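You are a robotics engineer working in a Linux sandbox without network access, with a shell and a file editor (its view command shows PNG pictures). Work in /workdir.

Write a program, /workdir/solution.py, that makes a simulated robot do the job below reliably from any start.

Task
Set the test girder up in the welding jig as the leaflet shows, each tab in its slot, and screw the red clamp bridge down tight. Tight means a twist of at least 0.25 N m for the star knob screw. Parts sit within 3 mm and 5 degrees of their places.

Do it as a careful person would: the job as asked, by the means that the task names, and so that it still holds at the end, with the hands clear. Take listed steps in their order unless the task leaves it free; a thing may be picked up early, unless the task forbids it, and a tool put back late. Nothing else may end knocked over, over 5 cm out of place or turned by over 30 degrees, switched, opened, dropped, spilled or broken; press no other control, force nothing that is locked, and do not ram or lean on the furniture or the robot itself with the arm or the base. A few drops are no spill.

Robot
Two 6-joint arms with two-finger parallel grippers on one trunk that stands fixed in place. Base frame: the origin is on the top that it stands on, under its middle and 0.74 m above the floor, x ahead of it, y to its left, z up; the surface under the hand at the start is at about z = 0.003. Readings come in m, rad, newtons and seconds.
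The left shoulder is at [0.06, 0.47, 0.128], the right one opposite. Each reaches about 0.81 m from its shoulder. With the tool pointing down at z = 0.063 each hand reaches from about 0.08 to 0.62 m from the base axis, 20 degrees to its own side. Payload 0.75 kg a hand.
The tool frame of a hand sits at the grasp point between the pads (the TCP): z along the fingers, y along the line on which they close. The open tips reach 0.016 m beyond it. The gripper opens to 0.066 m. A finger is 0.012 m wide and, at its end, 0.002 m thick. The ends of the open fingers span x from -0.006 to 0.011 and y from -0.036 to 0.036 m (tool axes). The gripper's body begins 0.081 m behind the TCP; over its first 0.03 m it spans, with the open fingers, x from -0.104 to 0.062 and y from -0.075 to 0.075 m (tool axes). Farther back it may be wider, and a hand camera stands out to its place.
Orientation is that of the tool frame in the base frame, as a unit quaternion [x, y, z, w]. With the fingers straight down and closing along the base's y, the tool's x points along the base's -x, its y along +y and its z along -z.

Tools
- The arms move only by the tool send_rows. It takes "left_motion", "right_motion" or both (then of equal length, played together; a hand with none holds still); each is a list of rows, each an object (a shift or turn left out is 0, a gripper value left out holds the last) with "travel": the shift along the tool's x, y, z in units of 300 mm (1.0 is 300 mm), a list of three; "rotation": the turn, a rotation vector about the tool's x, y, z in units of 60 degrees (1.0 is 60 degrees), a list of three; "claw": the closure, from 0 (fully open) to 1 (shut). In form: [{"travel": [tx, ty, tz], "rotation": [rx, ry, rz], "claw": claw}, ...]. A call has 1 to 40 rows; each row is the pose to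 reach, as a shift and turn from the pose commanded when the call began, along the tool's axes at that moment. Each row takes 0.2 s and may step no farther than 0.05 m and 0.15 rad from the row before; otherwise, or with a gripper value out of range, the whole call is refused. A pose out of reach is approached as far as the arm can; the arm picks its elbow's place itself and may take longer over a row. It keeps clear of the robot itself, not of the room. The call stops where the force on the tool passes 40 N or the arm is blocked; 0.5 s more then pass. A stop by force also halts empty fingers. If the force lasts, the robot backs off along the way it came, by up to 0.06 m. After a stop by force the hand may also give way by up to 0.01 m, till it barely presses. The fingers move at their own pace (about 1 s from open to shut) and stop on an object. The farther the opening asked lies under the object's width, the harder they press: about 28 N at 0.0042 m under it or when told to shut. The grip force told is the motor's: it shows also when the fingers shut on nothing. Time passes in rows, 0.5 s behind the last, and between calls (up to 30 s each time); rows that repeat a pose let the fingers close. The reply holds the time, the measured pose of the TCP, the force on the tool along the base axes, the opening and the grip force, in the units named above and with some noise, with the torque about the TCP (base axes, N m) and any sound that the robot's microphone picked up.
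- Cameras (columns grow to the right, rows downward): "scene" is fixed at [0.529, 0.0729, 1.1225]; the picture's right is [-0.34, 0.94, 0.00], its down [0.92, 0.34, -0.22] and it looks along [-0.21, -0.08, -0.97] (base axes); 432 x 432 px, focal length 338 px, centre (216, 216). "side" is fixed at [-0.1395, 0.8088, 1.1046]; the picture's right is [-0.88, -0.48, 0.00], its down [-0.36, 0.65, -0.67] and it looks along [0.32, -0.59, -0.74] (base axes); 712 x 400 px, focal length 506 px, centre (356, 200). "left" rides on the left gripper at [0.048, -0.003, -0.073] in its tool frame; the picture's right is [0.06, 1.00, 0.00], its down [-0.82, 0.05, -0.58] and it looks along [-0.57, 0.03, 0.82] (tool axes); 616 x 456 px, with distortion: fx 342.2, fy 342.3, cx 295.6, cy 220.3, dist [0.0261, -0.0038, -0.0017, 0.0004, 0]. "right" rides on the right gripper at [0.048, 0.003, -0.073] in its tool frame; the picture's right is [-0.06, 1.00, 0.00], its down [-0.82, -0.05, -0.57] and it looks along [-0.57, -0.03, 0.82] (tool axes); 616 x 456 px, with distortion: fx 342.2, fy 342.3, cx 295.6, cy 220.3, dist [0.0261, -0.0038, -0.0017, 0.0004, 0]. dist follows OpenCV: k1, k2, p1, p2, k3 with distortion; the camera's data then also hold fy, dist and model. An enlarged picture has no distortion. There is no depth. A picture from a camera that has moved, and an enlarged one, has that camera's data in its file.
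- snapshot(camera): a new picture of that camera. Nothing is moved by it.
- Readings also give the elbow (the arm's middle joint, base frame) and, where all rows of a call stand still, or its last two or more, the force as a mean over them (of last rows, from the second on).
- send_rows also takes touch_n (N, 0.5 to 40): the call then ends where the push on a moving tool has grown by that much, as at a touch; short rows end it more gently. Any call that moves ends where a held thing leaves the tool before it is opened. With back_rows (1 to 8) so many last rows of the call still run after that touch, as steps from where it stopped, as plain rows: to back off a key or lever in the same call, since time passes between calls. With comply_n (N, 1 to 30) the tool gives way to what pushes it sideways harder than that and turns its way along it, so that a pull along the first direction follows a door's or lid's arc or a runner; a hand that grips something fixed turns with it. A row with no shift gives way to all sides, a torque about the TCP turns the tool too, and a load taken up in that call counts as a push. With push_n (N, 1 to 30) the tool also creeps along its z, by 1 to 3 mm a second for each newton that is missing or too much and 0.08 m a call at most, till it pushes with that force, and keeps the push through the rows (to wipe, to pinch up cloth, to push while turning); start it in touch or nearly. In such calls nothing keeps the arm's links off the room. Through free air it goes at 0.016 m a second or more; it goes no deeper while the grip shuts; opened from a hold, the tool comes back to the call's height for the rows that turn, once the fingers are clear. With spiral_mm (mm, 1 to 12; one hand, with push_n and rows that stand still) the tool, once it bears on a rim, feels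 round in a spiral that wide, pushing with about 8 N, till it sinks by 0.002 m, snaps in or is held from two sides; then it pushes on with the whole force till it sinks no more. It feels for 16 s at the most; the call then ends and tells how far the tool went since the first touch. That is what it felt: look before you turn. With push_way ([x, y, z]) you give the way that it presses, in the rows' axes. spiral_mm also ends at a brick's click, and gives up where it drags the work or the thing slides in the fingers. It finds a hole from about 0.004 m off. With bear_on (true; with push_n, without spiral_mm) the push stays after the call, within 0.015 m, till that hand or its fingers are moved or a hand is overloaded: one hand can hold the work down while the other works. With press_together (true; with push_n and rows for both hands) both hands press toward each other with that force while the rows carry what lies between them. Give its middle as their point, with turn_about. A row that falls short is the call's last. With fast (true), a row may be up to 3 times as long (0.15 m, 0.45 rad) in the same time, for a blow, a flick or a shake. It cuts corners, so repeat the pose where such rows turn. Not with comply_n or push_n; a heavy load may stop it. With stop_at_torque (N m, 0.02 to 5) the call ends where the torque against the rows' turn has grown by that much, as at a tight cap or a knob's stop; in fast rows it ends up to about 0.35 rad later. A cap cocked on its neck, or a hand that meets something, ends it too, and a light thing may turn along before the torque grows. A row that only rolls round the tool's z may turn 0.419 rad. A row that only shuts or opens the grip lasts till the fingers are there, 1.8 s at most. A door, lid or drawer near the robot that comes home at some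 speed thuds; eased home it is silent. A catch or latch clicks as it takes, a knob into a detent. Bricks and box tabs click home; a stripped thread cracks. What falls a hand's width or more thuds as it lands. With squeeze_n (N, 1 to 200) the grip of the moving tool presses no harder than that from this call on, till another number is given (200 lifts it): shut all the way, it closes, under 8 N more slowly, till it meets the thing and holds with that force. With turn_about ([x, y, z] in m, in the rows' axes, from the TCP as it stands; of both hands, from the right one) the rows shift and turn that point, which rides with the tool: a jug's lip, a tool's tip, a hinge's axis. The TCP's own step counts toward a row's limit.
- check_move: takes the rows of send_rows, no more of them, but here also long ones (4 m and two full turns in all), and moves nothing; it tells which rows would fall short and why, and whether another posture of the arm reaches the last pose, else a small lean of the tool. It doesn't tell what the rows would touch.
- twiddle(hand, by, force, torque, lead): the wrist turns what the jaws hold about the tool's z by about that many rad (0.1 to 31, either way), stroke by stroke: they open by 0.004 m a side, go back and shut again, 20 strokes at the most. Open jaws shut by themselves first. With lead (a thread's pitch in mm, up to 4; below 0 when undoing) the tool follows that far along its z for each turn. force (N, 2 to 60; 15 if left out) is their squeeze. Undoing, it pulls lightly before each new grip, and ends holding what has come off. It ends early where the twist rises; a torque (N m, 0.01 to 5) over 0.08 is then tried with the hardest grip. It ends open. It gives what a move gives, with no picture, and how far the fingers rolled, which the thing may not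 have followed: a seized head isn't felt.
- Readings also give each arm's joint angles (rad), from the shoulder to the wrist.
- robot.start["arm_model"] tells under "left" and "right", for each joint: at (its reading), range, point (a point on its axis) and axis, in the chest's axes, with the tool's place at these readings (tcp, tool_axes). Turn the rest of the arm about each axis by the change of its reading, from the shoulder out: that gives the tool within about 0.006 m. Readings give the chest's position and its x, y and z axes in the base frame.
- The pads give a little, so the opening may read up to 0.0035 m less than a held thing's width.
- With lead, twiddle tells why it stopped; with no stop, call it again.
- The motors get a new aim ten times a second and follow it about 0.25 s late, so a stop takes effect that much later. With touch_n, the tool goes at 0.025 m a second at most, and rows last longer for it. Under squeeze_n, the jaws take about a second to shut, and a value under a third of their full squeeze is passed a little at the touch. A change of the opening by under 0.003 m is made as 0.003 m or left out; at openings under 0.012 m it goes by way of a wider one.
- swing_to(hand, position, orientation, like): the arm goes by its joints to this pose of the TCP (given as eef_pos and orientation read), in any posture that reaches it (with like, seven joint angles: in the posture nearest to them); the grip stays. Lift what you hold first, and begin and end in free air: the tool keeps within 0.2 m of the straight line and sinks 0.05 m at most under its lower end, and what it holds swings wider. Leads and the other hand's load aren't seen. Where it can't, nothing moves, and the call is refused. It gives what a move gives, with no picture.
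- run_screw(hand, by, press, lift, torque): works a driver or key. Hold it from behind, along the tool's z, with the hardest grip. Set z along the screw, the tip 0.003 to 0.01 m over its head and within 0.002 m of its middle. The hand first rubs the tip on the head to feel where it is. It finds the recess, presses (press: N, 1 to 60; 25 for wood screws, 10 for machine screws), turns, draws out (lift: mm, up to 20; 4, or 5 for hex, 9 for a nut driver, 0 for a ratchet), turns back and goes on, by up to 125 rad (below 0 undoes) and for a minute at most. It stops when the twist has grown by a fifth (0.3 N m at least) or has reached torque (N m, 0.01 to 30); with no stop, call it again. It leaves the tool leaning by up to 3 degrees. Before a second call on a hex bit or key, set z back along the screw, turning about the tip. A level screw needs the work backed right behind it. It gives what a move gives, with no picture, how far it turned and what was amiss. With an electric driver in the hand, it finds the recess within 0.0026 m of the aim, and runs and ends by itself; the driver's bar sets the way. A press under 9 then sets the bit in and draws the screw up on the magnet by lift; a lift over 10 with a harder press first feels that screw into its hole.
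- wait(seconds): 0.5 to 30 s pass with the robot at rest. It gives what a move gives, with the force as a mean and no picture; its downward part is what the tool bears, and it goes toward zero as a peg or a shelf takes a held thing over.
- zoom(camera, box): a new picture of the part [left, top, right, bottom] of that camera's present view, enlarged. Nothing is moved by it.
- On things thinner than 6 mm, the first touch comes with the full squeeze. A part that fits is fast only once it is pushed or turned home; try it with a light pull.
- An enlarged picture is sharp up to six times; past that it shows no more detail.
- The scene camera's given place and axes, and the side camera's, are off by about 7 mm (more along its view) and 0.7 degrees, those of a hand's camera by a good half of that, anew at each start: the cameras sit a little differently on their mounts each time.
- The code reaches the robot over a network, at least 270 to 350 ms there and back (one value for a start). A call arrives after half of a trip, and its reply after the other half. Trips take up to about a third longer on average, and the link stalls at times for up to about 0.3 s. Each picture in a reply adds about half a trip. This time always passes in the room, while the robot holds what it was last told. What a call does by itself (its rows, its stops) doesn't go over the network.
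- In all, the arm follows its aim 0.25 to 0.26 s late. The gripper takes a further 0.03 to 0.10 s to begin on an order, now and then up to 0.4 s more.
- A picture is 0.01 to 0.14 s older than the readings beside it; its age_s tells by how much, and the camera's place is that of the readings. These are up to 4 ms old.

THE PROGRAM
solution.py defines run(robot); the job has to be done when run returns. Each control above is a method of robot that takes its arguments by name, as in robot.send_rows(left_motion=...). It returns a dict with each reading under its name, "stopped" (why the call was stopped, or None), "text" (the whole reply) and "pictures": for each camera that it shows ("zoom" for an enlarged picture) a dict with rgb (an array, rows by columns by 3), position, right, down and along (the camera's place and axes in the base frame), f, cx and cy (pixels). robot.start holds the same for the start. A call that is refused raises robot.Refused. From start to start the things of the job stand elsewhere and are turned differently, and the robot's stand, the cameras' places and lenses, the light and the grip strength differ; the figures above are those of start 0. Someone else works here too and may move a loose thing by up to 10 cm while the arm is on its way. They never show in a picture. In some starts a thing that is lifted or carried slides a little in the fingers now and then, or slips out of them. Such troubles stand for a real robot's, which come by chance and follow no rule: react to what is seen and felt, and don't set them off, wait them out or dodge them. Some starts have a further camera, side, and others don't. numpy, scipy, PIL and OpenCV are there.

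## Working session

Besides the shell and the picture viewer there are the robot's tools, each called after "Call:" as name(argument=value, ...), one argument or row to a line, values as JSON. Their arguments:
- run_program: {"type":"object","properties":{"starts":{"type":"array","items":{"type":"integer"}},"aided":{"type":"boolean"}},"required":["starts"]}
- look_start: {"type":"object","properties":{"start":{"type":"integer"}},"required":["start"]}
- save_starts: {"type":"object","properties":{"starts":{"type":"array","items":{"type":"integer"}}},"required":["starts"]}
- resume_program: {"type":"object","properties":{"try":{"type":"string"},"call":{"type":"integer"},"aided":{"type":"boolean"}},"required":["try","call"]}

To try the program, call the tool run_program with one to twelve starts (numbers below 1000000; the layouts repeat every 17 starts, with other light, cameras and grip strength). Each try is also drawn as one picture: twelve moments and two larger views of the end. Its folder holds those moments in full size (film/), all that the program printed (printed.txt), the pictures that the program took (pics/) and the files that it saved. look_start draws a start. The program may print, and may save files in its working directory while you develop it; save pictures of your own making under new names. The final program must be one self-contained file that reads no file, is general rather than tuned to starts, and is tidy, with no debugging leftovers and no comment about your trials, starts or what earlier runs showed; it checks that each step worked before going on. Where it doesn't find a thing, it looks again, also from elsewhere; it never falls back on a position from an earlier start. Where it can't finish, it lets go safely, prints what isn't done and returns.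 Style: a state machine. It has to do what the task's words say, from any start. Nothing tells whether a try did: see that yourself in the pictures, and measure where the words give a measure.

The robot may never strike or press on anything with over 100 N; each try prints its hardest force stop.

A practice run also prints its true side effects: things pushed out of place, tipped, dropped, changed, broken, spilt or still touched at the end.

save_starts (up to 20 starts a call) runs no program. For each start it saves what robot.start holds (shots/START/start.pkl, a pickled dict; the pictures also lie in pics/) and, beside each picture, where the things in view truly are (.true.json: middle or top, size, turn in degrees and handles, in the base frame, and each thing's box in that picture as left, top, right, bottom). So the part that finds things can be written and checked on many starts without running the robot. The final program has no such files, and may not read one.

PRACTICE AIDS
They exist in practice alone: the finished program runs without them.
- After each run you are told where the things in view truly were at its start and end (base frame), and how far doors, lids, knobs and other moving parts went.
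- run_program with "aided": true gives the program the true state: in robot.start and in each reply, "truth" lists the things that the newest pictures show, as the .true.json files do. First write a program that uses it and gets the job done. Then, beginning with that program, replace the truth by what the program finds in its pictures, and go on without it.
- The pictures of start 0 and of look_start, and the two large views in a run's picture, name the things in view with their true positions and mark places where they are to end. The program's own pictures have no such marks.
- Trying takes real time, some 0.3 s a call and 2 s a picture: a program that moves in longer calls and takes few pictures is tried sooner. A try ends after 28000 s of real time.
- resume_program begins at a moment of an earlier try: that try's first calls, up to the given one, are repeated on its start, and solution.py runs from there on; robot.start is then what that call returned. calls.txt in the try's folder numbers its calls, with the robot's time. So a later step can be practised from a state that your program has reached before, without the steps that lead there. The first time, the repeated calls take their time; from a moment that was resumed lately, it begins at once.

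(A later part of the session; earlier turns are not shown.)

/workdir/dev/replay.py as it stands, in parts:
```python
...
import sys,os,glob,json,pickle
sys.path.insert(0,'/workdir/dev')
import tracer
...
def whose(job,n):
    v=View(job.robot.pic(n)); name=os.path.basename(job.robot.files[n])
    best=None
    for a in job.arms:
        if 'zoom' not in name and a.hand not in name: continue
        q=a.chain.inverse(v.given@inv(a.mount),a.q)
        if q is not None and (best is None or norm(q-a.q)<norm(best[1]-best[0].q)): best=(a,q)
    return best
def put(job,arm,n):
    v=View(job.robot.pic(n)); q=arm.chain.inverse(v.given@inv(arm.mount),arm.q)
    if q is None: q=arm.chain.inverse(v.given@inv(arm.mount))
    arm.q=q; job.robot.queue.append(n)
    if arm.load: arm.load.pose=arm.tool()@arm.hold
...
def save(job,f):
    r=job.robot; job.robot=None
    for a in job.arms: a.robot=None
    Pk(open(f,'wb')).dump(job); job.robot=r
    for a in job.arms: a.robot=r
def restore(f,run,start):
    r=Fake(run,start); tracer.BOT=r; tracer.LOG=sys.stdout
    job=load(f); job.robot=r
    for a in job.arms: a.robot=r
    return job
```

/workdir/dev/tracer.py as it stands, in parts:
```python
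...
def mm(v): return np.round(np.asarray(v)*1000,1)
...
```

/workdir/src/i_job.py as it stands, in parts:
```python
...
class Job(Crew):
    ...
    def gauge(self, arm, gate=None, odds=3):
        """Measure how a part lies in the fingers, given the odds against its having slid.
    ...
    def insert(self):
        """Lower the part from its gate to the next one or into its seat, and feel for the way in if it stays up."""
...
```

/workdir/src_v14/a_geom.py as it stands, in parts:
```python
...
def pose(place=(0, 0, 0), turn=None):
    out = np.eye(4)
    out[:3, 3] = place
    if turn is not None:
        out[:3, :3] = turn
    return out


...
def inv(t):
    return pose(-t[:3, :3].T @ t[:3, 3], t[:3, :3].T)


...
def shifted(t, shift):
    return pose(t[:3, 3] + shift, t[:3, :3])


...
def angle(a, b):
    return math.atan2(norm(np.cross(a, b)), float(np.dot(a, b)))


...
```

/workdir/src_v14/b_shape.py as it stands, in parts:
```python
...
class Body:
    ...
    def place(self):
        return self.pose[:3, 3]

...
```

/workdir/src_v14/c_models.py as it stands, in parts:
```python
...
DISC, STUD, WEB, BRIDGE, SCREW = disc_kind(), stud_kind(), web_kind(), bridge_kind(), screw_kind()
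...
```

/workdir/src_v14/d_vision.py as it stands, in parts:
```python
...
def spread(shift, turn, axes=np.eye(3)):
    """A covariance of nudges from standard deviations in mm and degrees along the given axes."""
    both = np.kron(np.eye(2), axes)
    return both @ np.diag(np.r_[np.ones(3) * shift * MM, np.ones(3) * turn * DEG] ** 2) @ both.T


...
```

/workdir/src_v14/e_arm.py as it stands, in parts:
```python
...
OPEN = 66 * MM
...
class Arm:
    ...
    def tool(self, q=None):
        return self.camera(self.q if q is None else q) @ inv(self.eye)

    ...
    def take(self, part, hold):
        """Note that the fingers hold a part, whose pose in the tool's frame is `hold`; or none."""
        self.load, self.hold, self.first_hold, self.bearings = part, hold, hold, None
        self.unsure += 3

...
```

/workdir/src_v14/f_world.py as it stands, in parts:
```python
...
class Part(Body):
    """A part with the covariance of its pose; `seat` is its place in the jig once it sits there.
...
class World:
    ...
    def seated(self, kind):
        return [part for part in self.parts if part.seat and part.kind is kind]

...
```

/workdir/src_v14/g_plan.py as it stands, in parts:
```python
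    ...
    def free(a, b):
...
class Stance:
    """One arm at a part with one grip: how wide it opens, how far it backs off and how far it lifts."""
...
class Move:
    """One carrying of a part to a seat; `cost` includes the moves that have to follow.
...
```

```bash
cd /workdir; cat > /tmp/r2.py <<'EOF'
import sys; sys.path.insert(0,'/workdir/dev')
from replay import *
job=restore('/tmp/j311.pkl','040_start311',311); w=job.world; L,R=job.arms
w.parts=[]
for st in w.steps:
    for seat in st:
        if seat.kind is SCREW and seat.pose[0,3]<w.jig.place[0]: free=seat; continue
        p=Part(seat.kind,seat.pose,spread(1,1)); p.seat=seat; w.parts.append(p)
first=w.seated(SCREW)[0]
s=Part(SCREW,shifted(free.pose,Z*0.1),spread(1,1)); w.parts.append(s)
job.ready=True
# later sightings of both arms
L.width=OPEN; R.width=OPEN
for n in (725,728,730,732,734,737):
    a,q=whose(job,n); print(n,a.hand,os.path.basename(job.robot.files[n]))
put(job,L,748); put(job,R,749); R.width=0.038
print(mm(R.tool()[:3,3]-free.pose[:3,3]),np.degrees(angle(R.tool()[:3,2],-Z)))
best=min(SCREW.grips[:9],key=lambda g:abs(angle(g.tool[:3,2],-Z)-angle(R.tool()[:3,2],-Z)))
hold=inv(best.tool); print(np.degrees(angle(best.tool[:3,2],-Z)))
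R.take(s,hold); s.pose=R.tool()@hold
print(mm(s.place-free.pose[:3,3]),np.degrees(angle(s.pose[:3,2],Z)))
st=Stance(R,best,best.tool,free.pose,R.q,0); st.tool=shifted(R.tool(),free.pose[:3,3]-s.place)
job.move=Move(s,st,st,free,0)
put(job,R,744); job.robot.queue=[744]; job.gauge(R)
save(job,'/tmp/j311b.pkl')
for n in (748,752,755,760,764,767,772,775,779,785,788,791,795,801,804,809,814,819):
    job.robot.queue=[]; put(job,L,n); put(job,R,n+1)
    try: job.gauge(R,free.gates[0],6)
    except Trouble as e: print('TROUBLE',e)
EOF
time python /tmp/r2.py | cut -c1-220
```

```text
725 right 782_right.png
728 right 786_right.png
730 right 788_zoom.png
732 right 790_zoom.png
734 right 792_zoom.png
737 right 795_right.png
[ -2.8  -5.8 127.2] 60.49649434685452
59.99999999999999
[ -2.6  21.  136.5] 120.48856699463659
 744     0    anchor right block OK s0.58 a46 st1.8 [ 1.1 -1.3  2.8] [-0.2 -0.   0. ]°
 744     1    track r star knob screw False g0 m-48/-49/-49/-45 s0.08 a7 st2.2  at [ 387.1 -439.7   37.9] 
 744     1   HOLD [ 0. -0. -0.] [ 0. -0.  0.]°
 748     1    anchor left jig OK s0.71 a183 st1.8 [ 1.   0.9 -0.5] [-0.1  0.2 -0. ]°
 748     1    track l clamp bridge True g0 m140/138 s0.67 a134 st1.7 [ 0.5 -0.5  0. ] [0.  0.  0.2]° slip 0.2 at [271.3  43.1 108.5] 
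 749     1    anchor right jig OK s0.53 a172 st1.8 [-0.8  0.3 -0.9] [ 0.4 -0.1 -0.5]°
 749     1    track r+l clamp bridge True g0 m191/188 s0.67 a183 st0.8 [-0.1  0.  -0. ] [ 0.  0. -0.]° slip 0.3 0.1 at [271.3  43.1 108.5] 
 749     2    track r+l star knob screw False g0 m-65/-65/-66/-70 s0.06 a7 st1.2  slip 0.0 0.2 at [218.9  49.1 251.2] 
 749     4    track r+l star knob screw True g4 m-73/-46/-57/-54/26/-81 s0.49 a78 st4.1 [  0.1 -19.5 -33.2] [-117.4   -2.1    0.5]° slip 0.0 1.6 at [218.8  44.9 246.7] 
 749     4   GAUGE toes [ -0.6   7.3 105.2] turn [ 3.3 -0.9 -0.5] hold [-38.5  -0.1  -0.7] [   0.1 -117.4   -5.2]°
 752     4    anchor left jig OK s0.71 a186 st0.4 [ 0.1 -0.2  0.1] [0. 0. 0.]°
 752     4    track l clamp bridge True g0 m148/145 s0.68 a139 st1.1 [ 0.1 -0.1  0. ] [0.  0.  0.1]° slip 0.1 at [271.4  43.  108.5] 
 753     4    anchor right jig OK s0.70 a172 st1.1 [-0.5  0.1 -1.6] [-0.  0.  0.]°
 753     5    track r+l clamp bridge True g0 m190/187 s0.67 a183 st1.0 [-0.  0. -0.] [ 0.   0.  -0.1]° slip 0.2 0.1 at [271.3  43.1 108.5] 
 753     6    track r+l star knob screw True g0 m52/50/49/47/-64 s0.52 a85 st2.1 [-0.1 -0.8  0.2] [-2.4  0.4  0.3]° slip 0.0 0.6 at [222.6  43.2 235.3] 
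 753     6   GAUGE toes [ 1.2  0.7 92.7] turn [ 0.7  0.1 -0.9] hold [-0.2 -0.1 -0.7] [ 0.4 -2.4  0.1]°
 755     6    anchor left jig OK s0.71 a186 st0.1 [ 0.1 -0.   0. ] [ 0.  0. -0.]°
 755     6    track l clamp bridge True g0 m146/142 s0.67 a138 st1.1 [ 0.1 -0.1  0. ] [0.  0.  0.1]° slip 0.1 at [271.4  43.  108.5] 
 756     6    anchor right jig OK s0.70 a168 st0.8 [ 0.2  0.3 -1.1] [0.  0.1 0. ]°
 756     6    track r+l clamp bridge True g0 m194/190 s0.67 a185 st1.1 [-0.1  0.  -0. ] [ 0.   0.  -0.1]° slip 0.1 0.1 at [271.3  43.  108.5] 
 756     8    track r+l star knob screw True g0 m48/44/42/40/-64 s0.51 a84 st1.9 [-0.  -0.3  0.1] [-0.8  0.1  0.1]° slip 0.0 1.1 at [221.3  44.2 235.7] 
 756     8   GAUGE toes [ 0.2  1.3 93.6] turn [ 0.5 -0.  -0.4] hold [-0.  -0.  -0.3] [ 0.1 -0.8  0. ]°
 760     8    anchor left jig OK s0.71 a183 st0.4 [-0.2  0.1  0. ] [0. 0. 0.]°
 760     8    track l clamp bridge True g0 m154/151 s0.69 a144 st1.2 [0.1 0.  0. ] [0.  0.  0.1]° slip 0.1 at [271.4  43.1 108.5] 
 761     8    anchor right jig OK s0.69 a168 st0.5 [-0.   0.3 -0.5] [-0.  -0.1 -0.1]°
 761     8    track r+l clamp bridge True g0 m200/196 s0.68 a189 st1.1 [-0.1  0.  -0. ] [ 0.   0.  -0.1]° slip 0.2 0.1 at [271.3  43.1 108.5] 
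 761    10    track r+l star knob screw True g0 m54/50/48/46/-65 s0.53 a87 st2.5 [-0.  -0.3  0. ] [-1.1  0.1 -0. ]° slip 0.0 1.1 at [221.9  43.7 236.4] 
 761    10   GAUGE toes [ 0.2 -2.6 92.6] turn [-1.4  0.2 -0.9] hold [-0.1 -0.  -0.3] [-0.  -1.1  0. ]°
 764    10    anchor left jig OK s0.72 a187 st0.1 [-0.  0. -0.] [0. 0. 0.]°
 764    10    track l clamp bridge True g0 m154/150 s0.69 a143 st1.9 [0.1 0.3 0. ] [-0.1  0.   0.1]° slip 0.1 at [271.4  43.6 108.5] 
 765    10    anchor right jig OK s0.68 a162 st1.7 [-0.3 -2.2 -0.2] [0.4 0.  0.1]°
 765    10    track r+l clamp bridge True g0 m202/198 s0.68 a191 st1.4 [-0.1 -0.  -0. ] [-0.   0.  -0.1]° slip 0.2 0.2 at [271.3  43.5 108.5] 
 765    11    track r+l star knob screw True g0 m49/46/44/43/-71 s0.51 a84 st2.2 [-0.  -0.3  0.1] [-0.8  0.   0.1]° slip 0.0 0.9 at [220.2  44.3 230.5] 
 765    11   GAUGE toes [-2.1  0.8 86.5] turn [ 0.1  0.4 -0.5] hold [-0.  -0.  -0.3] [ 0.1 -0.8 -0. ]°
 767    12    anchor left jig OK s0.71 a181 st0.5 [ 0.1 -0.1 -0.2] [-0.1 -0.  -0. ]°
 767    12    track l clamp bridge True g0 m112/108 s0.65 a109 st1.0 [ 0.1 -0.3  0. ] [0.  0.  0.1]° slip 0.2 at [271.4  43.1 108.5] 
 768    12    anchor right jig OK s0.70 a170 st1.4 [-0.5  1.1  1.8] [-0.1 -0.1 -0.1]°
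 768    12    track r+l clamp bridge True g0 m166/150 s0.67 a159 st0.9 [-0.1 -0.  -0. ] [ 0.   0.  -0.1]° slip 0.3 0.1 at [271.4  43.1 108.5] 
 768    13    track r+l star knob screw True g0 m34/30/28/27/-67 s0.47 a72 st1.6 [ 0.   0.7 -0.2] [ 1.9 -0.1  0. ]° slip 0.0 0.4 at [218.2  45.3 262.7] 
 768    13   GAUGE toes [ -3.4   5.1 119.4] turn [ 1.7  0.2 -0.4] hold [0.1 0.  0.7] [-0.   1.9 -0.1]°
 772    13    anchor left jig OK s0.71 a180 st0.6 [ 0.1 -0.1  0.3] [0. 0. 0.]°
 772    13    track l clamp bridge True g0 m149/146 s0.68 a141 st1.2 [ 0.1 -0.   0. ] [0.  0.  0.1]° slip 0.1 at [271.4  43.1 108.5] 
 773    13    anchor right jig OK s0.69 a166 st0.4 [ 0.3  0.  -0.5] [ 0. -0.  0.]°
 773    14    track r+l clamp bridge True g0 m186/174 s0.66 a182 st1.1 [-0.1  0.  -0. ] [ 0.   0.  -0.1]° slip 0.3 0.1 at [271.4  43.1 108.5] 
 773    15    track r+l star knob screw True g0 m49/45/43/41/-71 s0.51 a83 st1.3 [0.  0.1 0. ] [ 0.3 -0.1 -0.1]° slip 0.0 0.9 at [221.6  43.2 233.8] 
 773    15   GAUGE toes [-0.2 -0.6 91.6] turn [ 0.   0.2 -0.4] hold [0.1 0.  0. ] [-0.1  0.3  0. ]°
 775    15    anchor left jig OK s0.72 a182 st0.2 [0.  0.1 0. ] [0. 0. 0.]°
 775    15    track l clamp bridge True g0 m153/150 s0.69 a143 st1.2 [ 0.1 -0.   0. ] [0.  0.  0.1]° slip 0.1 at [271.4  43.1 108.5] 
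 776    15    anchor right jig OK s0.70 a170 st0.5 [-0.1  0.  -0.6] [ 0.1  0.1 -0. ]°
 776    15    track r+l clamp bridge True g0 m197/193 s0.67 a188 st1.0 [-0.1  0.  -0. ] [ 0.   0.  -0.1]° slip 0.2 0.1 at [271.4  43.1 108.5] 
 776    17    track r+l star knob screw True g0 m51/46/44/43/-65 s0.52 a84 st1.0 [-0.  -0.1  0. ] [-0.3 -0.  -0. ]° slip 0.0 0.7 at [222.1  43.4 236.8] 
 776    17   GAUGE toes [ 0.2 -0.2 94.3] turn [ 0.1  0.3 -0.8] hold [-0.  -0.  -0.1] [-0.  -0.3 -0. ]°
 779    17    track l clamp bridge True g0 m155/152 s0.69 a144 st1.3 [0.1 0.  0. ] [0.  0.  0.1]° slip 0.1 at [271.5  43.2 108.5] 
 780    17    anchor right jig OK s0.70 a169 st0.5 [-0.2  0.1 -0.7] [-0. -0. -0.]°
 780    17    track r+l clamp bridge True g0 m201/197 s0.68 a190 st1.0 [-0.1  0.  -0. ] [ 0.   0.  -0.1]° slip 0.2 0.1 at [271.4  43.2 108.5] 
 780    18    track r+l star knob screw True g0 m49/44/42/41/-68 s0.50 a83 st0.8 [-0.  0.  0.] [0.1 0.  0.1]° slip 0.0 0.5 at [222.   43.8 237.1] 
 780    18   GAUGE toes [ 0.3  2.6 94.5] turn [ 1.3  0.2 -0.7] hold [ 0. -0.  0.] [ 0.1  0.1 -0. ]°
 785    19    anchor left jig OK s0.72 a186 st0.4 [-0.1  0.1 -0.2] [ 0. -0.  0.]°
 785    19    track l clamp bridge True g0 m149/146 s0.68 a140 st1.2 [-0.1 -0.1  0. ] [ 0.1  0.  -0.2]° slip 0.1 at [271.3  43.  108.5] 
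 786    19    anchor right jig OK s0.65 a157 st0.8 [-0.8 -0.4 -0.5] [0.1 0.1 0.2]°
 786    19    track r+l clamp bridge True g0 m192/189 s0.66 a187 st1.4 [-0.1  0.   0. ] [ 0.1  0.  -0.2]° slip 0.1 0.1 at [271.3  43.  108.5] 
 786    20    track r+l star knob screw True g0 m44/41/39/38/-71 s0.49 a82 st1.5 [-0.  -0.7  0.6] [-1.5 -0.  -0. ]° slip 0.0 0.3 at [221.3  46.6 231. ] 
 786    20   GAUGE toes [ 0.7  7.5 88.3] turn [ 2.4 -0.3 -1. ] hold [ 0.3  0.  -0.9] [-0.  -1.5 -0.1]°
 788    20    track l clamp bridge True g0 m112/109 s0.65 a110 st0.9 [ 0.1  0.1 -0. ] [0.  0.  0.1]° slip 0.1 at [271.3  43.2 108.5] 
 789    20    anchor right jig OK s0.68 a167 st0.4 [ 0.2  0.3 -0.2] [-0.   0.  -0.1]°
 789    21    track r+l clamp bridge True g0 m162/158 s0.65 a160 st1.0 [-0.1  0.  -0. ] [ 0.   0.  -0.1]° slip 0.2 0.1 at [271.2  43.2 108.5] 
 789    22    track r+l star knob screw True g0 m43/38/36/35/-73 s0.50 a78 st1.7 [ 0.  -0.4  0.1] [-1.1  0.   0.1]° slip 0.0 0.5 at [222.6  47.6 260.1] 
 789    22   GAUGE toes [  1.3   6.4 116.7] turn [ 1.4  0.1 -1.1] hold [-0.1  0.  -0.4] [ 0.1 -1.1 -0. ]°
 791    22    track l clamp bridge True g0 m154/151 s0.69 a143 st1.0 [ 0.1 -0.   0. ] [0.  0.  0.1]° slip 0.1 at [271.3  43.2 108.5] 
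 792    22    anchor right jig OK s0.69 a163 st0.3 [-0.1  0.   0.3] [-0.  -0.  -0.1]°
 792    22    track r+l clamp bridge True g0 m195/191 s0.67 a187 st0.9 [-0.  0. -0.] [ 0.   0.  -0.1]° slip 0.1 0.1 at [271.3  43.2 108.5] 
 792    24    track r+l star knob screw True g0 m51/46/44/43/-71 s0.51 a84 st1.0 [ 0.  -0.1  0.1] [-0.1 -0.1  0. ]° slip 0.0 0.7 at [221.6  44.4 235.9] 
 792    24   GAUGE toes [-0.3 -0.4 93.4] turn [-0.3  0.4 -0.4] hold [ 0.   0.  -0.1] [-0.  -0.1 -0.1]°
 795    24    anchor left jig OK s0.72 a180 st0.1 [-0. -0.  0.] [ 0. -0.  0.]°
 795    24    track l clamp bridge True g0 m155/152 s0.69 a144 st1.0 [ 0. -0.  0.] [0.  0.  0.1]° slip 0.1 at [271.3  43.2 108.5] 
 796    24    anchor right jig OK s0.68 a164 st0.4 [-0.5 -0.  -0.3] [0. 0. 0.]°
 796    24    track r+l clamp bridge True g0 m201/198 s0.68 a191 st1.1 [-0.1  0.  -0. ] [ 0.   0.  -0.1]° slip 0.1 0.1 at [271.2  43.2 108.5] 
 796    25    track r+l star knob screw True g0 m47/42/40/39/-67 s0.50 a83 st0.9 [-0.   0.   0.1] [ 0.  0. -0.]° slip 0.0 0.5 at [221.3  43.9 237.1] 
 796    25   GAUGE toes [ 0.2  1.8 94.4] turn [ 1.   0.  -0.7] hold [ 0.1 -0.  -0. ] [-0.  0.  0.]°
 801    26    track l clamp bridge True g0 m148/145 s0.68 a140 st1.9 [-0.1  0.2 -0. ] [-0.1  0.  -0.4]° slip 0.0 at [271.2  43.5 108.5] 
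 802    26    anchor right jig OK s0.65 a158 st1.8 [-0.3 -1.8 -1.4] [0.4 0.1 0.1]°
 802    26    track r+l clamp bridge True g0 m192/188 s0.66 a187 st1.8 [-0.1 -0.  -0. ] [-0.   0.  -0.2]° slip 0.2 0.2 at [271.1  43.4 108.5] 
 802    27    track r+l star knob screw True g0 m33/30/27/25/-61 s0.48 a70 st2.1 [-0.1  0.   0.5] [-0.5 -0.2 -0.3]° slip 0.0 0.4 at [220.8  46.1 230.7] 
 802    27   GAUGE toes [ 0.1  6.8 88.1] turn [ 2.7 -0.  -1.6] hold [ 0.5 -0.  -0.3] [-0.3 -0.5 -0.1]°
 804    27    track l clamp bridge True g0 m111/108 s0.65 a109 st1.0 [ 0.1 -0.2 -0. ] [0.  0.  0.3]° slip 0.1 at [271.2  43.1 108.5] 
 805    27    anchor right jig OK s0.66 a160 st1.6 [-0.2  1.6 -0.2] [-0.4 -0.  -0.4]°
 805    27    track r+l clamp bridge True g0 m168/165 s0.67 a163 st2.0 [-0.1 -0.  -0. ] [ 0.   0.  -0.3]° slip 0.2 0.2 at [271.1  43.1 108.5] 
 805    28    track r+l star knob screw False g0 m-24/-23/-29/-16/-27 s0.19 a11 st1.9  slip 0.0 0.5 at [220.2  45.  259.7] 
 805    30    track r+l star knob screw False g0 m-12/-18/-41/-32/-22/-19 s0.40 a31 st3.1  slip 0.0 0.7 at [220.2  45.  259.7] 
 805    30    track r+l star knob screw False g0 m-24 s0.19 a11 st1.9  slip 0.0 0.5 at [220.2  45.  259.7] 
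TROUBLE the star knob screw is not where it should be in the fingers
 809    30    anchor left jig OK s0.71 a179 st0.1 [ 0.1 -0.  -0. ] [0. 0. 0.]°
 809    30    track l clamp bridge True g0 m155/151 s0.69 a144 st1.1 [ 0.1 -0.   0. ] [0.  0.  0.3]° slip 0.1 at [271.2  43.1 108.5] 
 810    30    anchor right jig OK s0.53 a114 st4.2 [ 0.4 -2.1 -4.5] [-0.1  0.5 -1.1]°
 810    30    track r+l clamp bridge True g0 m156/152 s0.62 a163 st1.6 [-0.   0.2  0. ] [ 0.   0.  -0.2]° slip 0.3 0.2 at [271.1  43.3 108.5] 
 810    31    track r+l star knob screw False g4 m-22/-24/-24/-26/-18 s0.11 a2 st1.7  slip 0.0 0.1 at [226.9  25.6 234.1] 
 810    32    track r+l star knob screw False g3 m-19/-24/-33/-16/-45/-24 s0.27 a7 st1.0  slip 0.0 0.2 at [226.9  25.6 234.1] 
 810    32    track r+l star knob screw False g0 m-22 s0.08 a2 st0.5  slip 0.0 0.2 at [226.9  25.6 234.1] 
TROUBLE the star knob screw is not where it should be in the fingers
 814    33    track l clamp bridge True g0 m146/144 s0.68 a138 st1.1 [ 0.  -0.2  0. ] [0.  0.  0.2]° slip 0.1 at [271.1  43.1 108.5] 
 815    33    anchor right jig FAIL s0.07 a5 st1.4 [0. 0. 0.] [-0.  0.  0.]°
 815    33    anchor right rack FAIL s0.04 a23 st1.6 [0. 0. 0.] [-0.  0.  0.]°
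 815    33    track r+l clamp bridge True g0 m144/141 s0.67 a138 st0.6 [ 0. -0. -0.] [0. 0. 0.]° slip 0.0 0.0 at [271.1  43.1 108.5] 
 815    33    track r+l star knob screw None g4 m-inf/-inf/-inf/-inf/-3 s0.06 a0 st0.5  slip 0.0 0.4 at [218.6 -15.6 248.4] 
 815    33   GAUGE toes [ -58.1 -109.1  205.6] turn [-27.4  32.   -1.5] hold [-15.3 -14.3 -18.3] [ 0.  -0.1 -0.1]°
 819    33    track l clamp bridge True g0 m108/105 s0.64 a108 st0.8 [ 0.  0. -0.] [0. 0. 0.]° slip 0.1 at [271.1  43.1 108.5] 
 820    33    track r+l clamp bridge True g0 m108/105 s0.64 a108 st0.6 [ 0.  0. -0.] [ 0.  0. -0.]° slip 0.0 0.1 at [271.1  43.1 108.5] Traceback (most recent call last):
  File "/tmp/r2.py", line 28, in <module>
    try: job.gauge(R,free.gates[0],6)
         ~~~~~~~~~^^^^^^^^^^^^^^^^^^^
  File "/workdir/dev/tracer.py", line 57, in <lambda>
    old=getattr(cls,name); setattr(cls,name,lambda s,*a,**k:f(old,s,*a,**k))
                                                            ~^^^^^^^^^^^^^^
  File "/workdir/dev/tracer.py", line 143, in _
    h=arm.hold; r=old(s,arm,gate,*a); p=arm.load
                  ~~~^^^^^^^^^^^^^^^
  File "/workdir/src/i_job.py", line 229, in gauge
    fit = world.track(views, part, *arm.slides(odds)[:1 if edge_on else None], slack=slack)
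                                    ~~~~~~~~~~^^^^^^
  File "/workdir/src/e_arm.py", line 375, in slides
    return guesses + [(first, play(0.4), 2)] * (norm(gap(first, at) * (1, 1, 1, 0.04, 0.04, 0.04)) > 2.5 * MM)
                                                     ~~~^^^^^^^^^^^
  File "/workdir/src/a_geom.py", line 70, in gap
    return np.r_[b[:3, 3] - a[:3, 3], rotvec(b[:3, :3] @ a[:3, :3].T)]
                                      ~~~~~~^^^^^^^^^^^^^^^^^^^^^^^^^
  File "/workdir/src/a_geom.py", line 34, in rotvec
    return Rotation.from_matrix(matrix).as_rotvec()
           ~~~~~~~~~~~~~~~~~~~~^^^^^^^^
  File "scipy/spatial/transform/_rotation.pyx", line 1143, in scipy.spatial.transform._rotation.Rotation.from_matrix
ValueError: Non-positive determinant (left-handed or null coordinate frame) in rotation matrix 0: [[5044.95 3992.03 5918.35]
 [3991.22 3158.22 4682.19]
 [5919.64 4684.17 6944.48]].

real	0m33.779s
user	0m32.898s
sys	0m0.853s
```

```bash
cd /workdir; grep -n "def inv" -A6 src/a_geom.py; sed -n 1,80p src/a_geom.py; for r in runs/034_* runs/035_*; do [ -f $r/log.txt ] || continue; echo $r; awk '/== inspect/{s=($0~/screw/)} s&&/== grasp/{print "  ",$0} s&&/GAUGE/{g=$0} s&&/== insert/{print "      before:",substr(g,12,60)} s&&/advance/&&ins{print "      ",substr($0,12,40)} /== insert/{ins=1} /== (line_up|release|recover)/{ins=0}' $r/log.txt | cut -c1-130; done | head -150
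```

```text
49:def inv(t):
50-    return pose(-t[:3, :3].T @ t[:3, 3], t[:3, :3].T)
51-
52-
53-def apply(t, points):
54-    return np.asarray(points) @ t[:3, :3].T + t[:3, 3]
55-
--
146:    def inverse(self, tool, near=None):
147-        """The joints for a tool pose, elbow up and wrist as in `near`; None where it is out of reach."""
148-        arm = tool[:3, 3] - tool[:3, 2] * self.hand - self.shoulder
149-        out, reach = math.hypot(arm[0], arm[1]), norm(arm)
150-        bend = (reach ** 2 - self.upper ** 2 - self.fore ** 2) / (2 * self.upper * self.fore)
151-        if abs(bend) >= 1:
152-            return None
"""Sets the test girder up in the welding jig, in the leaflet's order, and screws the clamp bridge down.

Things are found and measured by fitting edge models to pictures. The jig serves as the reference from which each
arm learns where its camera and fingers truly are. The state machine is the class Job, at the end of this file.
"""
import contextlib
import functools
import itertools
import math

import cv2
import numpy as np
from scipy.sparse.csgraph import dijkstra
from scipy.spatial import ConvexHull
from scipy.spatial.transform import Rotation

MM = 1e-3
DEG = math.pi / 180
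X, Y, Z = np.eye(3)
HANDS = ("left", "right")


class Trouble(Exception):
    """A step did not work; the message says what was noticed."""


# ---------------------------------------------------------------- poses

def rot(vector):
    return cv2.Rodrigues(np.array(vector, float))[0]


def rotvec(matrix):
    return Rotation.from_matrix(matrix).as_rotvec()


def pose(place=(0, 0, 0), turn=None):
    out = np.eye(4)
    out[:3, 3] = place
    if turn is not None:
        out[:3, :3] = turn
    return out


def yawed(place, yaw):
    return pose(place, rot(Z * yaw))


def inv(t):
    return pose(-t[:3, :3].T @ t[:3, 3], t[:3, :3].T)


def apply(t, points):
    return np.asarray(points) @ t[:3, :3].T + t[:3, 3]


def shifted(t, shift):
    return pose(t[:3, 3] + shift, t[:3, :3])


def nudged(t, step, pivot=None):
    """The pose turned by step[3:] about the pivot (its origin by default) and shifted by step[:3]."""
    pivot = t[:3, 3] if pivot is None else pivot
    turn = rot(step[3:])
    return pose(pivot + step[:3] + turn @ (t[:3, 3] - pivot), turn @ t[:3, :3])


def gap(a, b):
    """The step that nudges pose a to pose b."""
    return np.r_[b[:3, 3] - a[:3, 3], rotvec(b[:3, :3] @ a[:3, :3].T)]


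def blend(a, b, share):
    return nudged(a, gap(a, b) * share)


def norm(v):
    return float(np.linalg.norm(v))


runs/034_start120
    251   617 == grasp right star knob screw [258.   2. 107.] -> block [  0. -76. 103.] lean 24/0 cost 0.4
      before:   GAUGE toes [-0.6 -0.7 43.8] turn [ 0.4  0.1 -0.2] hold [1.
          advance right 2 short 41.6 miss [ 0.7
      before:   GAUGE toes [-0.5  0.5 44. ] turn [0.2 0.2 0. ] hold [ 0.1 
          advance right 5 short 30.8 miss [ 0.1
    764  1716 == grasp right star knob screw [ 447. -162.  120.] -> jig [50.  0. 94.] lean 59/59 cost 2.2
      before:   GAUGE toes [ 0.5  0.3 93.6] turn [ 0.1 -0.4  0.2] hold [ 0
          advance right 15 short -1.1 miss [ 1.
      before:   GAUGE toes [-0.2 -1.   6.4] turn [-0.5  0.1  0. ] hold [-0
          advance right 2 short 0.0 miss [0.3 0
    829  1886 == grasp right star knob screw [ 540. -193.   21.] -> jig [-50.   0.  94.] lean 21/59 cost 2.2
      before:   GAUGE toes [-0.4  0.  92.5] turn [-0.  0.  0.] hold [-0.  
          advance right 12 short -2.7 miss [ 1.
      before:   GAUGE toes [-0.1 -0.1  6.5] turn [-0.2 -0.1  0.1] hold [ 0
          advance right 2 short -0.6 miss [-0. 
   1059  2287 == grasp left star knob screw [221. 161. 134.] -> jig [-50.   0.  94.] lean 1/0 cost 0.4
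runs/034_start133
    701  1525 == grasp right star knob screw [ 355. -443.   24.] -> jig [50.  0. 94.] lean 20/59 cost 2.0
      before:   GAUGE toes [ 0.6  0.  93.2] turn [ 0.  -0.1  0.1] hold [ 0
          advance right 12 short -4.3 miss [ 0.
      before:   GAUGE toes [0.1 0.5 6.2] turn [ 0.3 -0.1  0.1] hold [-0.1 
          advance right 2 short -0.5 miss [ 0. 
    752  1639 == grasp right star knob screw [ 131. -240.   17.] -> jig [-50.   0.  94.] lean 30/59 cost 3.4
      before:   GAUGE toes [-0.2  0.4 91.6] turn [ 0.4 -0.1  0.4] hold [-0
          advance right 10 short -3.0 miss [ 1.
      before:   GAUGE toes [-0.1  0.5  5.4] turn [-0.   0.2  0.1] hold [0.
          advance right 2 short -0.4 miss [-0.1
runs/034_start134
    835  1840 == grasp right star knob screw [342. -29.  21.] -> jig [50.  0. 94.] lean 17/-1 cost 8.9
    849  1873 == grasp left star knob screw [396.  98. 211.] -> jig [50.  0. 94.] lean 24/20 cost 8.9
      before:   GAUGE toes [ 0.2  0.4 92.1] turn [ 0.2 -0.1 -0. ] hold [-0
          advance left 8 short 39.8 miss [-0.2 
      before:   GAUGE toes [ 0.1 -0.6  5.9] turn [ 0.1 -0.1 -0.2] hold [ 0
          advance left 2 short 0.2 miss [0.4 0.
    907  2021 == grasp right star knob screw [ 521. -239.   19.] -> jig [-50.   0.  94.] lean 24/-1 cost 9.9
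    920  2042 == grasp left star knob screw [ 318. -200.  151.] -> jig [-50.   0.  94.] lean 70/10 cost 9.9
      before:   GAUGE toes [ 0.3 -0.9 92.8] turn [-0.3 -0.1  0.1] hold [-0
          advance left 12 short 30.4 miss [-0.2
      before:   GAUGE toes [ 0.4 -0.4  5.4] turn [0.2 0.  0.3] hold [0.1 0
          advance left 2 short -0.6 miss [ 0.1 
runs/034_start136
    805  1798 == grasp right star knob screw [ 342. -236.   41.] -> jig [50.  0. 94.] lean 18/59 cost 2.0
      before:   GAUGE toes [ 0.5 -0.2 94. ] turn [ 0.2 -0.1 -0.1] hold [ 0
          advance right 12 short -4.2 miss [ 0.
      before:   GAUGE toes [-0.1  0.   5.5] turn [-0.3 -0.1  0.2] hold [0.
          advance right 2 short -0.2 miss [-0.2
    853  1911 == grasp right star knob screw [ 344. -479.   24.] -> jig [-50.   0.  94.] lean 20/59 cost 2.2
      before:   GAUGE toes [-0.2 -2.  91.9] turn [-1.2 -0.1  0.1] hold [-0
          advance right 12 short -4.1 miss [ 1.
      before:   GAUGE toes [ 0.2 -0.7  5.2] turn [-0.6  0.   0.3] hold [0.
          advance right 2 short -0.4 miss [ 0. 
runs/035_start35
    312   723 == grasp right star knob screw [272.  -6. 106.] -> block [  0. -76. 103.] lean 24/0 cost 0.4
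      before:   GAUGE toes [-0.3 -0.6 44.3] turn [-0.2 -0.1 -0.1] hold [-0
          advance right 4 short 33.1 miss [-0.3
      before:   GAUGE toes [-0.9 -0.1 42.6] turn [ 0.2  0.2 -0. ] hold [ 0
          advance right 5 short 27.0 miss [ 0.3
    838  2142 == grasp right star knob screw [ 554. -203.   21.] -> jig [50.  0. 94.] lean 22/59 cost 2.1
      before:   GAUGE toes [ 0.3  0.2 93.8] turn [ 0.4 -0.3  0.2] hold [-0
          advance right 14 short -1.7 miss [ 0.
      before:   GAUGE toes [-0.1 -1.   6. ] turn [-0.5 -0.3 -0. ] hold [0.
          advance right 2 short -0.1 miss [-0.1
    901  2394 == grasp right star knob screw [ 462. -172.  118.] -> jig [-50.   0.  94.] lean 59/59 cost 2.3
      before:   GAUGE toes [ 0.  -0.6 91.2] turn [-0.2  0.1  0.2] hold [-1
          advance right 14 short -2.3 miss [ 0.
      before:   GAUGE toes [0.  0.7 6.9] turn [ 0.1  0.4 -0.1] hold [-0.1 
          advance right 2 short 0.1 miss [ 0.6 
runs/035_start39
    723  1784 == grasp right star knob screw [ 404. -140.   21.] -> jig [50.  0. 94.] lean 21/59 cost 2.0
      before:   GAUGE toes [-0.6  0.1 92.2] turn [0.1 0.  0. ] hold [ 0.  
          advance right 11 short -2.9 miss [-0.
      before:   GAUGE toes [ 0.5 -0.4  6.1] turn [-0.2 -0.1  0.1] hold [-0
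          advance right 2 short -0.4 miss [-0. 
    781  1942 == grasp right star knob screw [ 392. -459.   21.] -> jig [-50.   0.  94.] lean 23/59 cost 2.2
      before:   GAUGE toes [-0.2  0.6 93.7] turn [ 0.8 -0.2  0.2] hold [-1
          advance right 13 short -1.9 miss [-0.
      before:   GAUGE toes [-0.2  0.7  6.3] turn [ 0.3  0.1 -0.2] hold [-0
          advance right 2 short -0.2 miss [-0.5
runs/035_start41
    724  1833 == grasp right star knob screw [ 173. -241.   20.] -> jig [50.  0. 94.] lean 22/59 cost 2.2
      before:   GAUGE toes [ 0.9 -0.4 92.2] turn [0.2 0.  0.2] hold [ 0.8 
          advance right 12 short -2.4 miss [ 0.
      before:   GAUGE toes [0.6 0.  6.8] turn [-0.2 -0.2  0.1] hold [ 0.1 
          advance right 2 short -0.4 miss [ 0.2
    773  1971 == grasp right star knob screw [ 228. -333.   20.] -> jig [-50.   0.  94.] lean 14/70 cost 6.0
      before:   GAUGE toes [ 0.5 -0.6 91.6] turn [-0.  -0.1  0.2] hold [ 0
          advance right 2 short 68.4 miss [ 1.8
      before:   GAUGE toes [-0.1  0.2 93.1] turn [-0.5 -0.1 -0.2] hold [-0
          advance right 2 short 69.2 miss [ 0.9
      before:   GAUGE toes [ 0.9 -0.6 90.6] turn [-0.4 -0.3  0.1] hold [ 0
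          advance right 2 short 69.2 miss [ 1.2
    849  2271 == grasp right star knob screw [ 208. -197.   21.] -> jig [-50.   0.  94.] lean 22/59 cost 2.6
      before:   GAUGE toes [-0.7  0.7 92. ] turn [ 0.2  0.2 -0.1] hold [ 0
          advance right 2 short 67.6 miss [ 1.8
      before:   GAUGE toes [-0.4 -2.2 91.6] turn [-1.3  0.   0.1] hold [-0
          advance right 2 short 68.0 miss [ 1. 
      before:   GAUGE toes [ 0.4 -0.5 92.6] turn [-0.1 -0.1 -0.2] hold [-0
          advance right 12 short -2.6 miss [ 0.
      before:   GAUGE toes [0.5 0.1 6.5] turn [-0.   0.  -0.2] hold [0.  0
          advance right 2 short 0.0 miss [-0.5 
runs/035_start42
    689  1583 == grasp right star knob screw [ 357. -328.   22.] -> jig [50.  0. 94.] lean 21/59 cost 2.1
      before:   GAUGE toes [-0.1 -0.5 90.3] turn [ 0.1 -0.   0.1] hold [-1
          advance right 11 short -3.4 miss [ 0.
      before:   GAUGE toes [0.3 0.5 5.8] turn [0.  0.  0.2] hold [-0.  -0.
          advance right 2 short -0.1 miss [ 0.2
    740  1747 == grasp right star knob screw [ 519. -179.   20.] -> jig [-50.   0.  94.] lean 17/-1 cost 9.2
    752  1771 == grasp left star knob screw [ 400. -100.  209.] -> jig [-50.   0.  94.] lean 72/10 cost 9.2
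      before:   GAUGE toes [ 0.2  0.2 93.5] turn [ 0.1 -0.1  0.2] hold [ 0
          advance left 9 short 39.5 miss [-1.  
      before:   GAUGE toes [-0.2 -0.5  5.8] turn [0.  0.1 0.3] hold [ 0.3 
          advance left 2 short -0.0 miss [-0.1 
```

```bash
cd /workdir; ls dev; grep -l check_move dev/* runs/*/solution.py 2>/dev/null | head; grep -h "robot's body" -r runs/*/log.txt runs/*/printed.txt | cut -c1-330 | head -12; cat dev/plan_test.py
```

```text
D16.pkl
P1.pkl
P2.pkl
V2.pkl
V3.pkl
__pycache__
a.png
b.png
bench.py
bench2.py
blockfit.py
build.py
c.png
cal6.pkl
cal6b.pkl
drop_test.py
dropview.py
ed.py
exp1.py
exp2.py
exp3.py
exp4.py
exp5.py
exp6.py
far.py
far_base.txt
fdrop.py
fing.py
fric.py
fric2.py
ft.py
fx17.pkl
fx18.pkl
fx19.pkl
fx20.pkl
fx21.pkl
fx22.pkl
fx23.pkl
fx24.pkl
fx25.pkl
fx26.pkl
fx27.pkl
fx28.pkl
fx29.pkl
fx30.pkl
fx31.pkl
fx32.pkl
im17.png
im18.png
im19.png
im20.png
im21.png
im22.png
im23.png
im24.png
im25.png
im26.png
im27.png
im28.png
im29.png
im30.png
im31.png
im32.png
kin3.pkl
lean.py
lg.sh
m1.png
m2.png
mf.py
mini.py
mont.py
o1.txt
o2.txt
offck.py
pairs.py
parts.py
pc.py
pdrop.py
pics.py
plan_test.py
pm.py
pt17.pkl
pt18.pkl
pt19.pkl
pt20.pkl
pt21.pkl
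pt22.pkl
pt23.pkl
pt24.pkl
pt25.pkl
pt26.pkl
pt27.pkl
pt28.pkl
pt29.pkl
pt30.pkl
pt31.pkl
pt32.pkl
rackfit.py
rackfit2.py
refs.py
regauge.py
replan.py
replay.py
scene.py
screws.py
show.py
sol.sh
starfit.py
sum.sh
t1.py
t10.py
t11.py
t12.py
t13.py
t14.py
t15.py
t16.py
t17.py
t18.py
t19.py
t2.py
t20.py
t21.py
t22.py
t23.py
t24.py
t25.py
t26.py
t27.py
t28.py
t29.py
t3.py
t4.py
t40.py
t41.py
t5.py
t50.py
t51.py
t52.py
t53.py
t6.py
t7.py
t8.py
t9.py
tracer.py
unused.py
util.py
why.py
whyck.py
whyheld.py
dev/exp3.py
dev/exp4.py
runs/009_start20/solution.py
runs/010_start21/solution.py
runs/010_start22/solution.py
runs/010_start23/solution.py
runs/010_start24/solution.py
runs/010_start25/solution.py
runs/010_start26/solution.py
runs/010_start27/solution.py
1066   533    call send_rows {} None left hand out of reach, approached as far as the arm can: row 26 (row 26: the arm would meet the robot's body; short by 0.028 m and 0.017 rad)
 392  1165    call send_rows {} None left hand out of reach, approached as far as the arm can: row 11 (row 11: the arm would meet the robot's body; short by 0.003 m and 0.0 rad) | stops so far: 1, the hardest at 40 N
 401  1180    call send_rows {} None left hand out of reach, approached as far as the arm can: row 2 (row 2: the arm would meet the robot's body; short by 0.004 m and 0.0 rad) | stops so far: 1, the hardest at 40 N
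 412  1196    call send_rows {} None left hand out of reach, approached as far as the arm can: row 5 (row 5: the arm would meet the robot's body; short by 0.003 m and 0.0 rad) | stops so far: 1, the hardest at 40 N
 425  1218    call send_rows {} None left hand out of reach, approached as far as the arm can: row 4 (row 4: the arm would meet the robot's body; short by 0.003 m and 0.0 rad) | stops so far: 1, the hardest at 40 N
 437  1237    call send_rows {} None left hand out of reach, approached as far as the arm can: row 5 (row 5: the arm would meet the robot's body; short by 0.003 m and 0.0 rad) | stops so far: 1, the hardest at 40 N
 320   849    call send_rows {} None left hand out of reach, approached as far as the arm can: row 10 (row 10: the arm would meet the robot's body; short by 0.004 m and 0.0 rad)
 331   865    call send_rows {} None left hand out of reach, approached as far as the arm can: row 3 (row 3: the arm would meet the robot's body; short by 0.004 m and 0.0 rad)
 342   882    call send_rows {} None left hand out of reach, approached as far as the arm can: row 3 (row 3: the arm would meet the robot's body; short by 0.004 m and 0.0 rad)
 353   899    call send_rows {} None left hand out of reach, approached as far as the arm can: row 3 (row 3: the arm would meet the robot's body; short by 0.004 m and 0.0 rad)
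 363   912    call send_rows {} None left hand out of reach, approached as far as the arm can: row 8 (row 8: the arm would meet the robot's body; short by 0.003 m and 0.0 rad)
 322   864    call send_rows {} None left hand out of reach, approached as far as the arm can: row 4 (row 4: the arm would meet the robot's body; short by 0.003 m and 0.0 rad)
import sys,pickle,time; sys.path[:0]=['/workdir/src','/workdir/dev']
from g_plan import *
np.set_printoptions(precision=2,suppress=True,linewidth=170)
class R: start=pickle.load(open('/workdir/shots/3/start.pkl','rb'))
KINDS={k.name:k for k in NEEDED}
def setup(n):
    arms=[Arm(R,h) for h in HANDS]; w=World([a.foot for a in arms])
    _,F=pickle.load(open(f'/workdir/dev/fx{n}.pkl','rb'))
    w.jig,w.block,w.rack,w.leaflet=[Body(s,f,nm) for s,f,nm in zip((JIG,BLOCK,RACK,LEAFLET),F,('jig','block','rack','leaflet'))]
    w.parts=[Part(KINDS[k],T,None) for k,T in pickle.load(open(f'/workdir/dev/pt{n}.pkl','rb'))]
    w.steps=leaflet_steps(w.jig)
    return arms,w
def lean(s): return np.degrees(angle(s.tool[:3,2],-Z)) if s else -1
if __name__=='__main__':
  for n in map(int,sys.argv[1:]):
    arms,w=setup(n); P=Planner(w,arms); out=[]; T0=time.time()
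    for it in range(40):
        seats=w.open_seats()
        if not seats: break
        if not [p for p in w.parts if p.kind is seats[0].kind and not p.seat]:
            p=Part(seats[0].kind,seats[0].pose,None); p.seat=seats[0]; w.parts.append(p); continue
        t=time.time(); m=P.next_move(seats)
        if not m:
            p=[p for p in w.parts if p.kind is seats[0].kind and not p.seat][0]
            out.append('NOPLAN:%s@%s(%ds)'%(p.name[:6],(p.spot*1000).round(),time.time()-t)); p.pose=seats[0].pose; p.seat=seats[0]; continue
        final=m.seat in seats
        out.append('%s%s:%s%.1f[%d,%d|%d,%d]%s'%(m.part.name.split()[-1][:4],'' if final else '>'+(m.seat.on.name if m.seat.on else 'table'),m.pick.arm.hand[0].upper(),m.cost,lean(m.pick),lean(m.place),(m.pick.opening-m.pick.grip.width)*500,(m.place.opening-m.pick.grip.width)*500 if m.place else -1,'(%ds)'%(time.time()-t) if time.time()-t>4 else ''))
        m.part.pose=m.seat.pose; m.part.seat=m.seat if final else None
    print(n,'L%d'%(n%17),round(time.time()-T0),' '.join(out),flush=True)
```

```bash
cd /workdir; awk 'NR>=235 && NR<=330' runs/040_start305/calls.txt | tr '\n' ';'; wc -l runs/040_start305/calls.txt; python dev/pc.py 040_start305 6 320 240 400 1
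```

```text
235 562.3 s send_rows;236 563.6 s send_rows;237 563.9 s snapshot;238 567.1 s send_rows;239 569.0 s send_rows;240 570.9 s send_rows;241 572.7 s send_rows;242 574.4 s send_rows;243 576.3 s send_rows;244 578.2 s send_rows;245 578.5 s snapshot;246 585.0 s send_rows;247 587.3 s send_rows;248 587.7 s zoom;249 588.2 s snapshot;250 592.4 s send_rows;251 597.5 s send_rows;252 602.6 s send_rows;253 602.9 s zoom;254 603.6 s snapshot;255 609.3 s send_rows;256 609.6 s zoom;257 610.2 s snapshot;258 612.9 s send_rows;259 614.7 s send_rows;260 616.8 s send_rows;261 618.8 s send_rows;262 620.3 s send_rows;263 620.6 s zoom;264 621.2 s snapshot;265 623.0 s send_rows;266 624.2 s send_rows;267 626.8 s send_rows;268 627.1 s zoom;269 627.8 s snapshot;270 637.2 s send_rows;271 638.5 s send_rows;272 639.8 s send_rows;273 640.1 s snapshot;274 644.5 s send_rows;275 645.8 s send_rows;276 646.1 s snapshot;277 649.3 s send_rows;278 651.5 s send_rows;279 653.3 s send_rows;280 655.2 s send_rows;281 656.6 s send_rows;282 658.6 s send_rows;283 660.5 s send_rows;284 660.9 s snapshot;285 669.3 s send_rows;286 671.2 s send_rows;287 671.6 s zoom;288 672.2 s snapshot;289 676.5 s send_rows;290 676.8 s zoom;291 677.5 s snapshot;292 683.6 s send_rows;293 689.1 s send_rows;294 694.6 s send_rows;295 695.0 s zoom;296 695.6 s snapshot;297 698.3 s send_rows;298 700.2 s send_rows;299 702.1 s send_rows;300 704.1 s send_rows;301 705.4 s send_rows;302 705.7 s zoom;303 706.3 s snapshot;304 708.1 s send_rows;305 709.3 s send_rows;306 711.8 s send_rows;307 712.1 s zoom;308 712.8 s snapshot;309 716.9 s send_rows;310 718.2 s send_rows;311 718.5 s snapshot;312 721.3 s send_rows;313 722.8 s send_rows;314 723.1 s snapshot;315 726.6 s send_rows;316 728.6 s send_rows;317 730.7 s send_rows;318 732.6 s send_rows;319 733.8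 s send_rows;320 735.4 s send_rows;321 738.1 s send_rows;322 738.4 s snapshot;323 742.6 s send_rows;324 745.2 s send_rows;325 745.6 s zoom;326 746.4 s snapshot;327 751.0 s send_rows;328 756.1 s send_rows;329 756.5 s zoom;330 757.1 s snapshot;513 runs/040_start305/calls.txt
45
```

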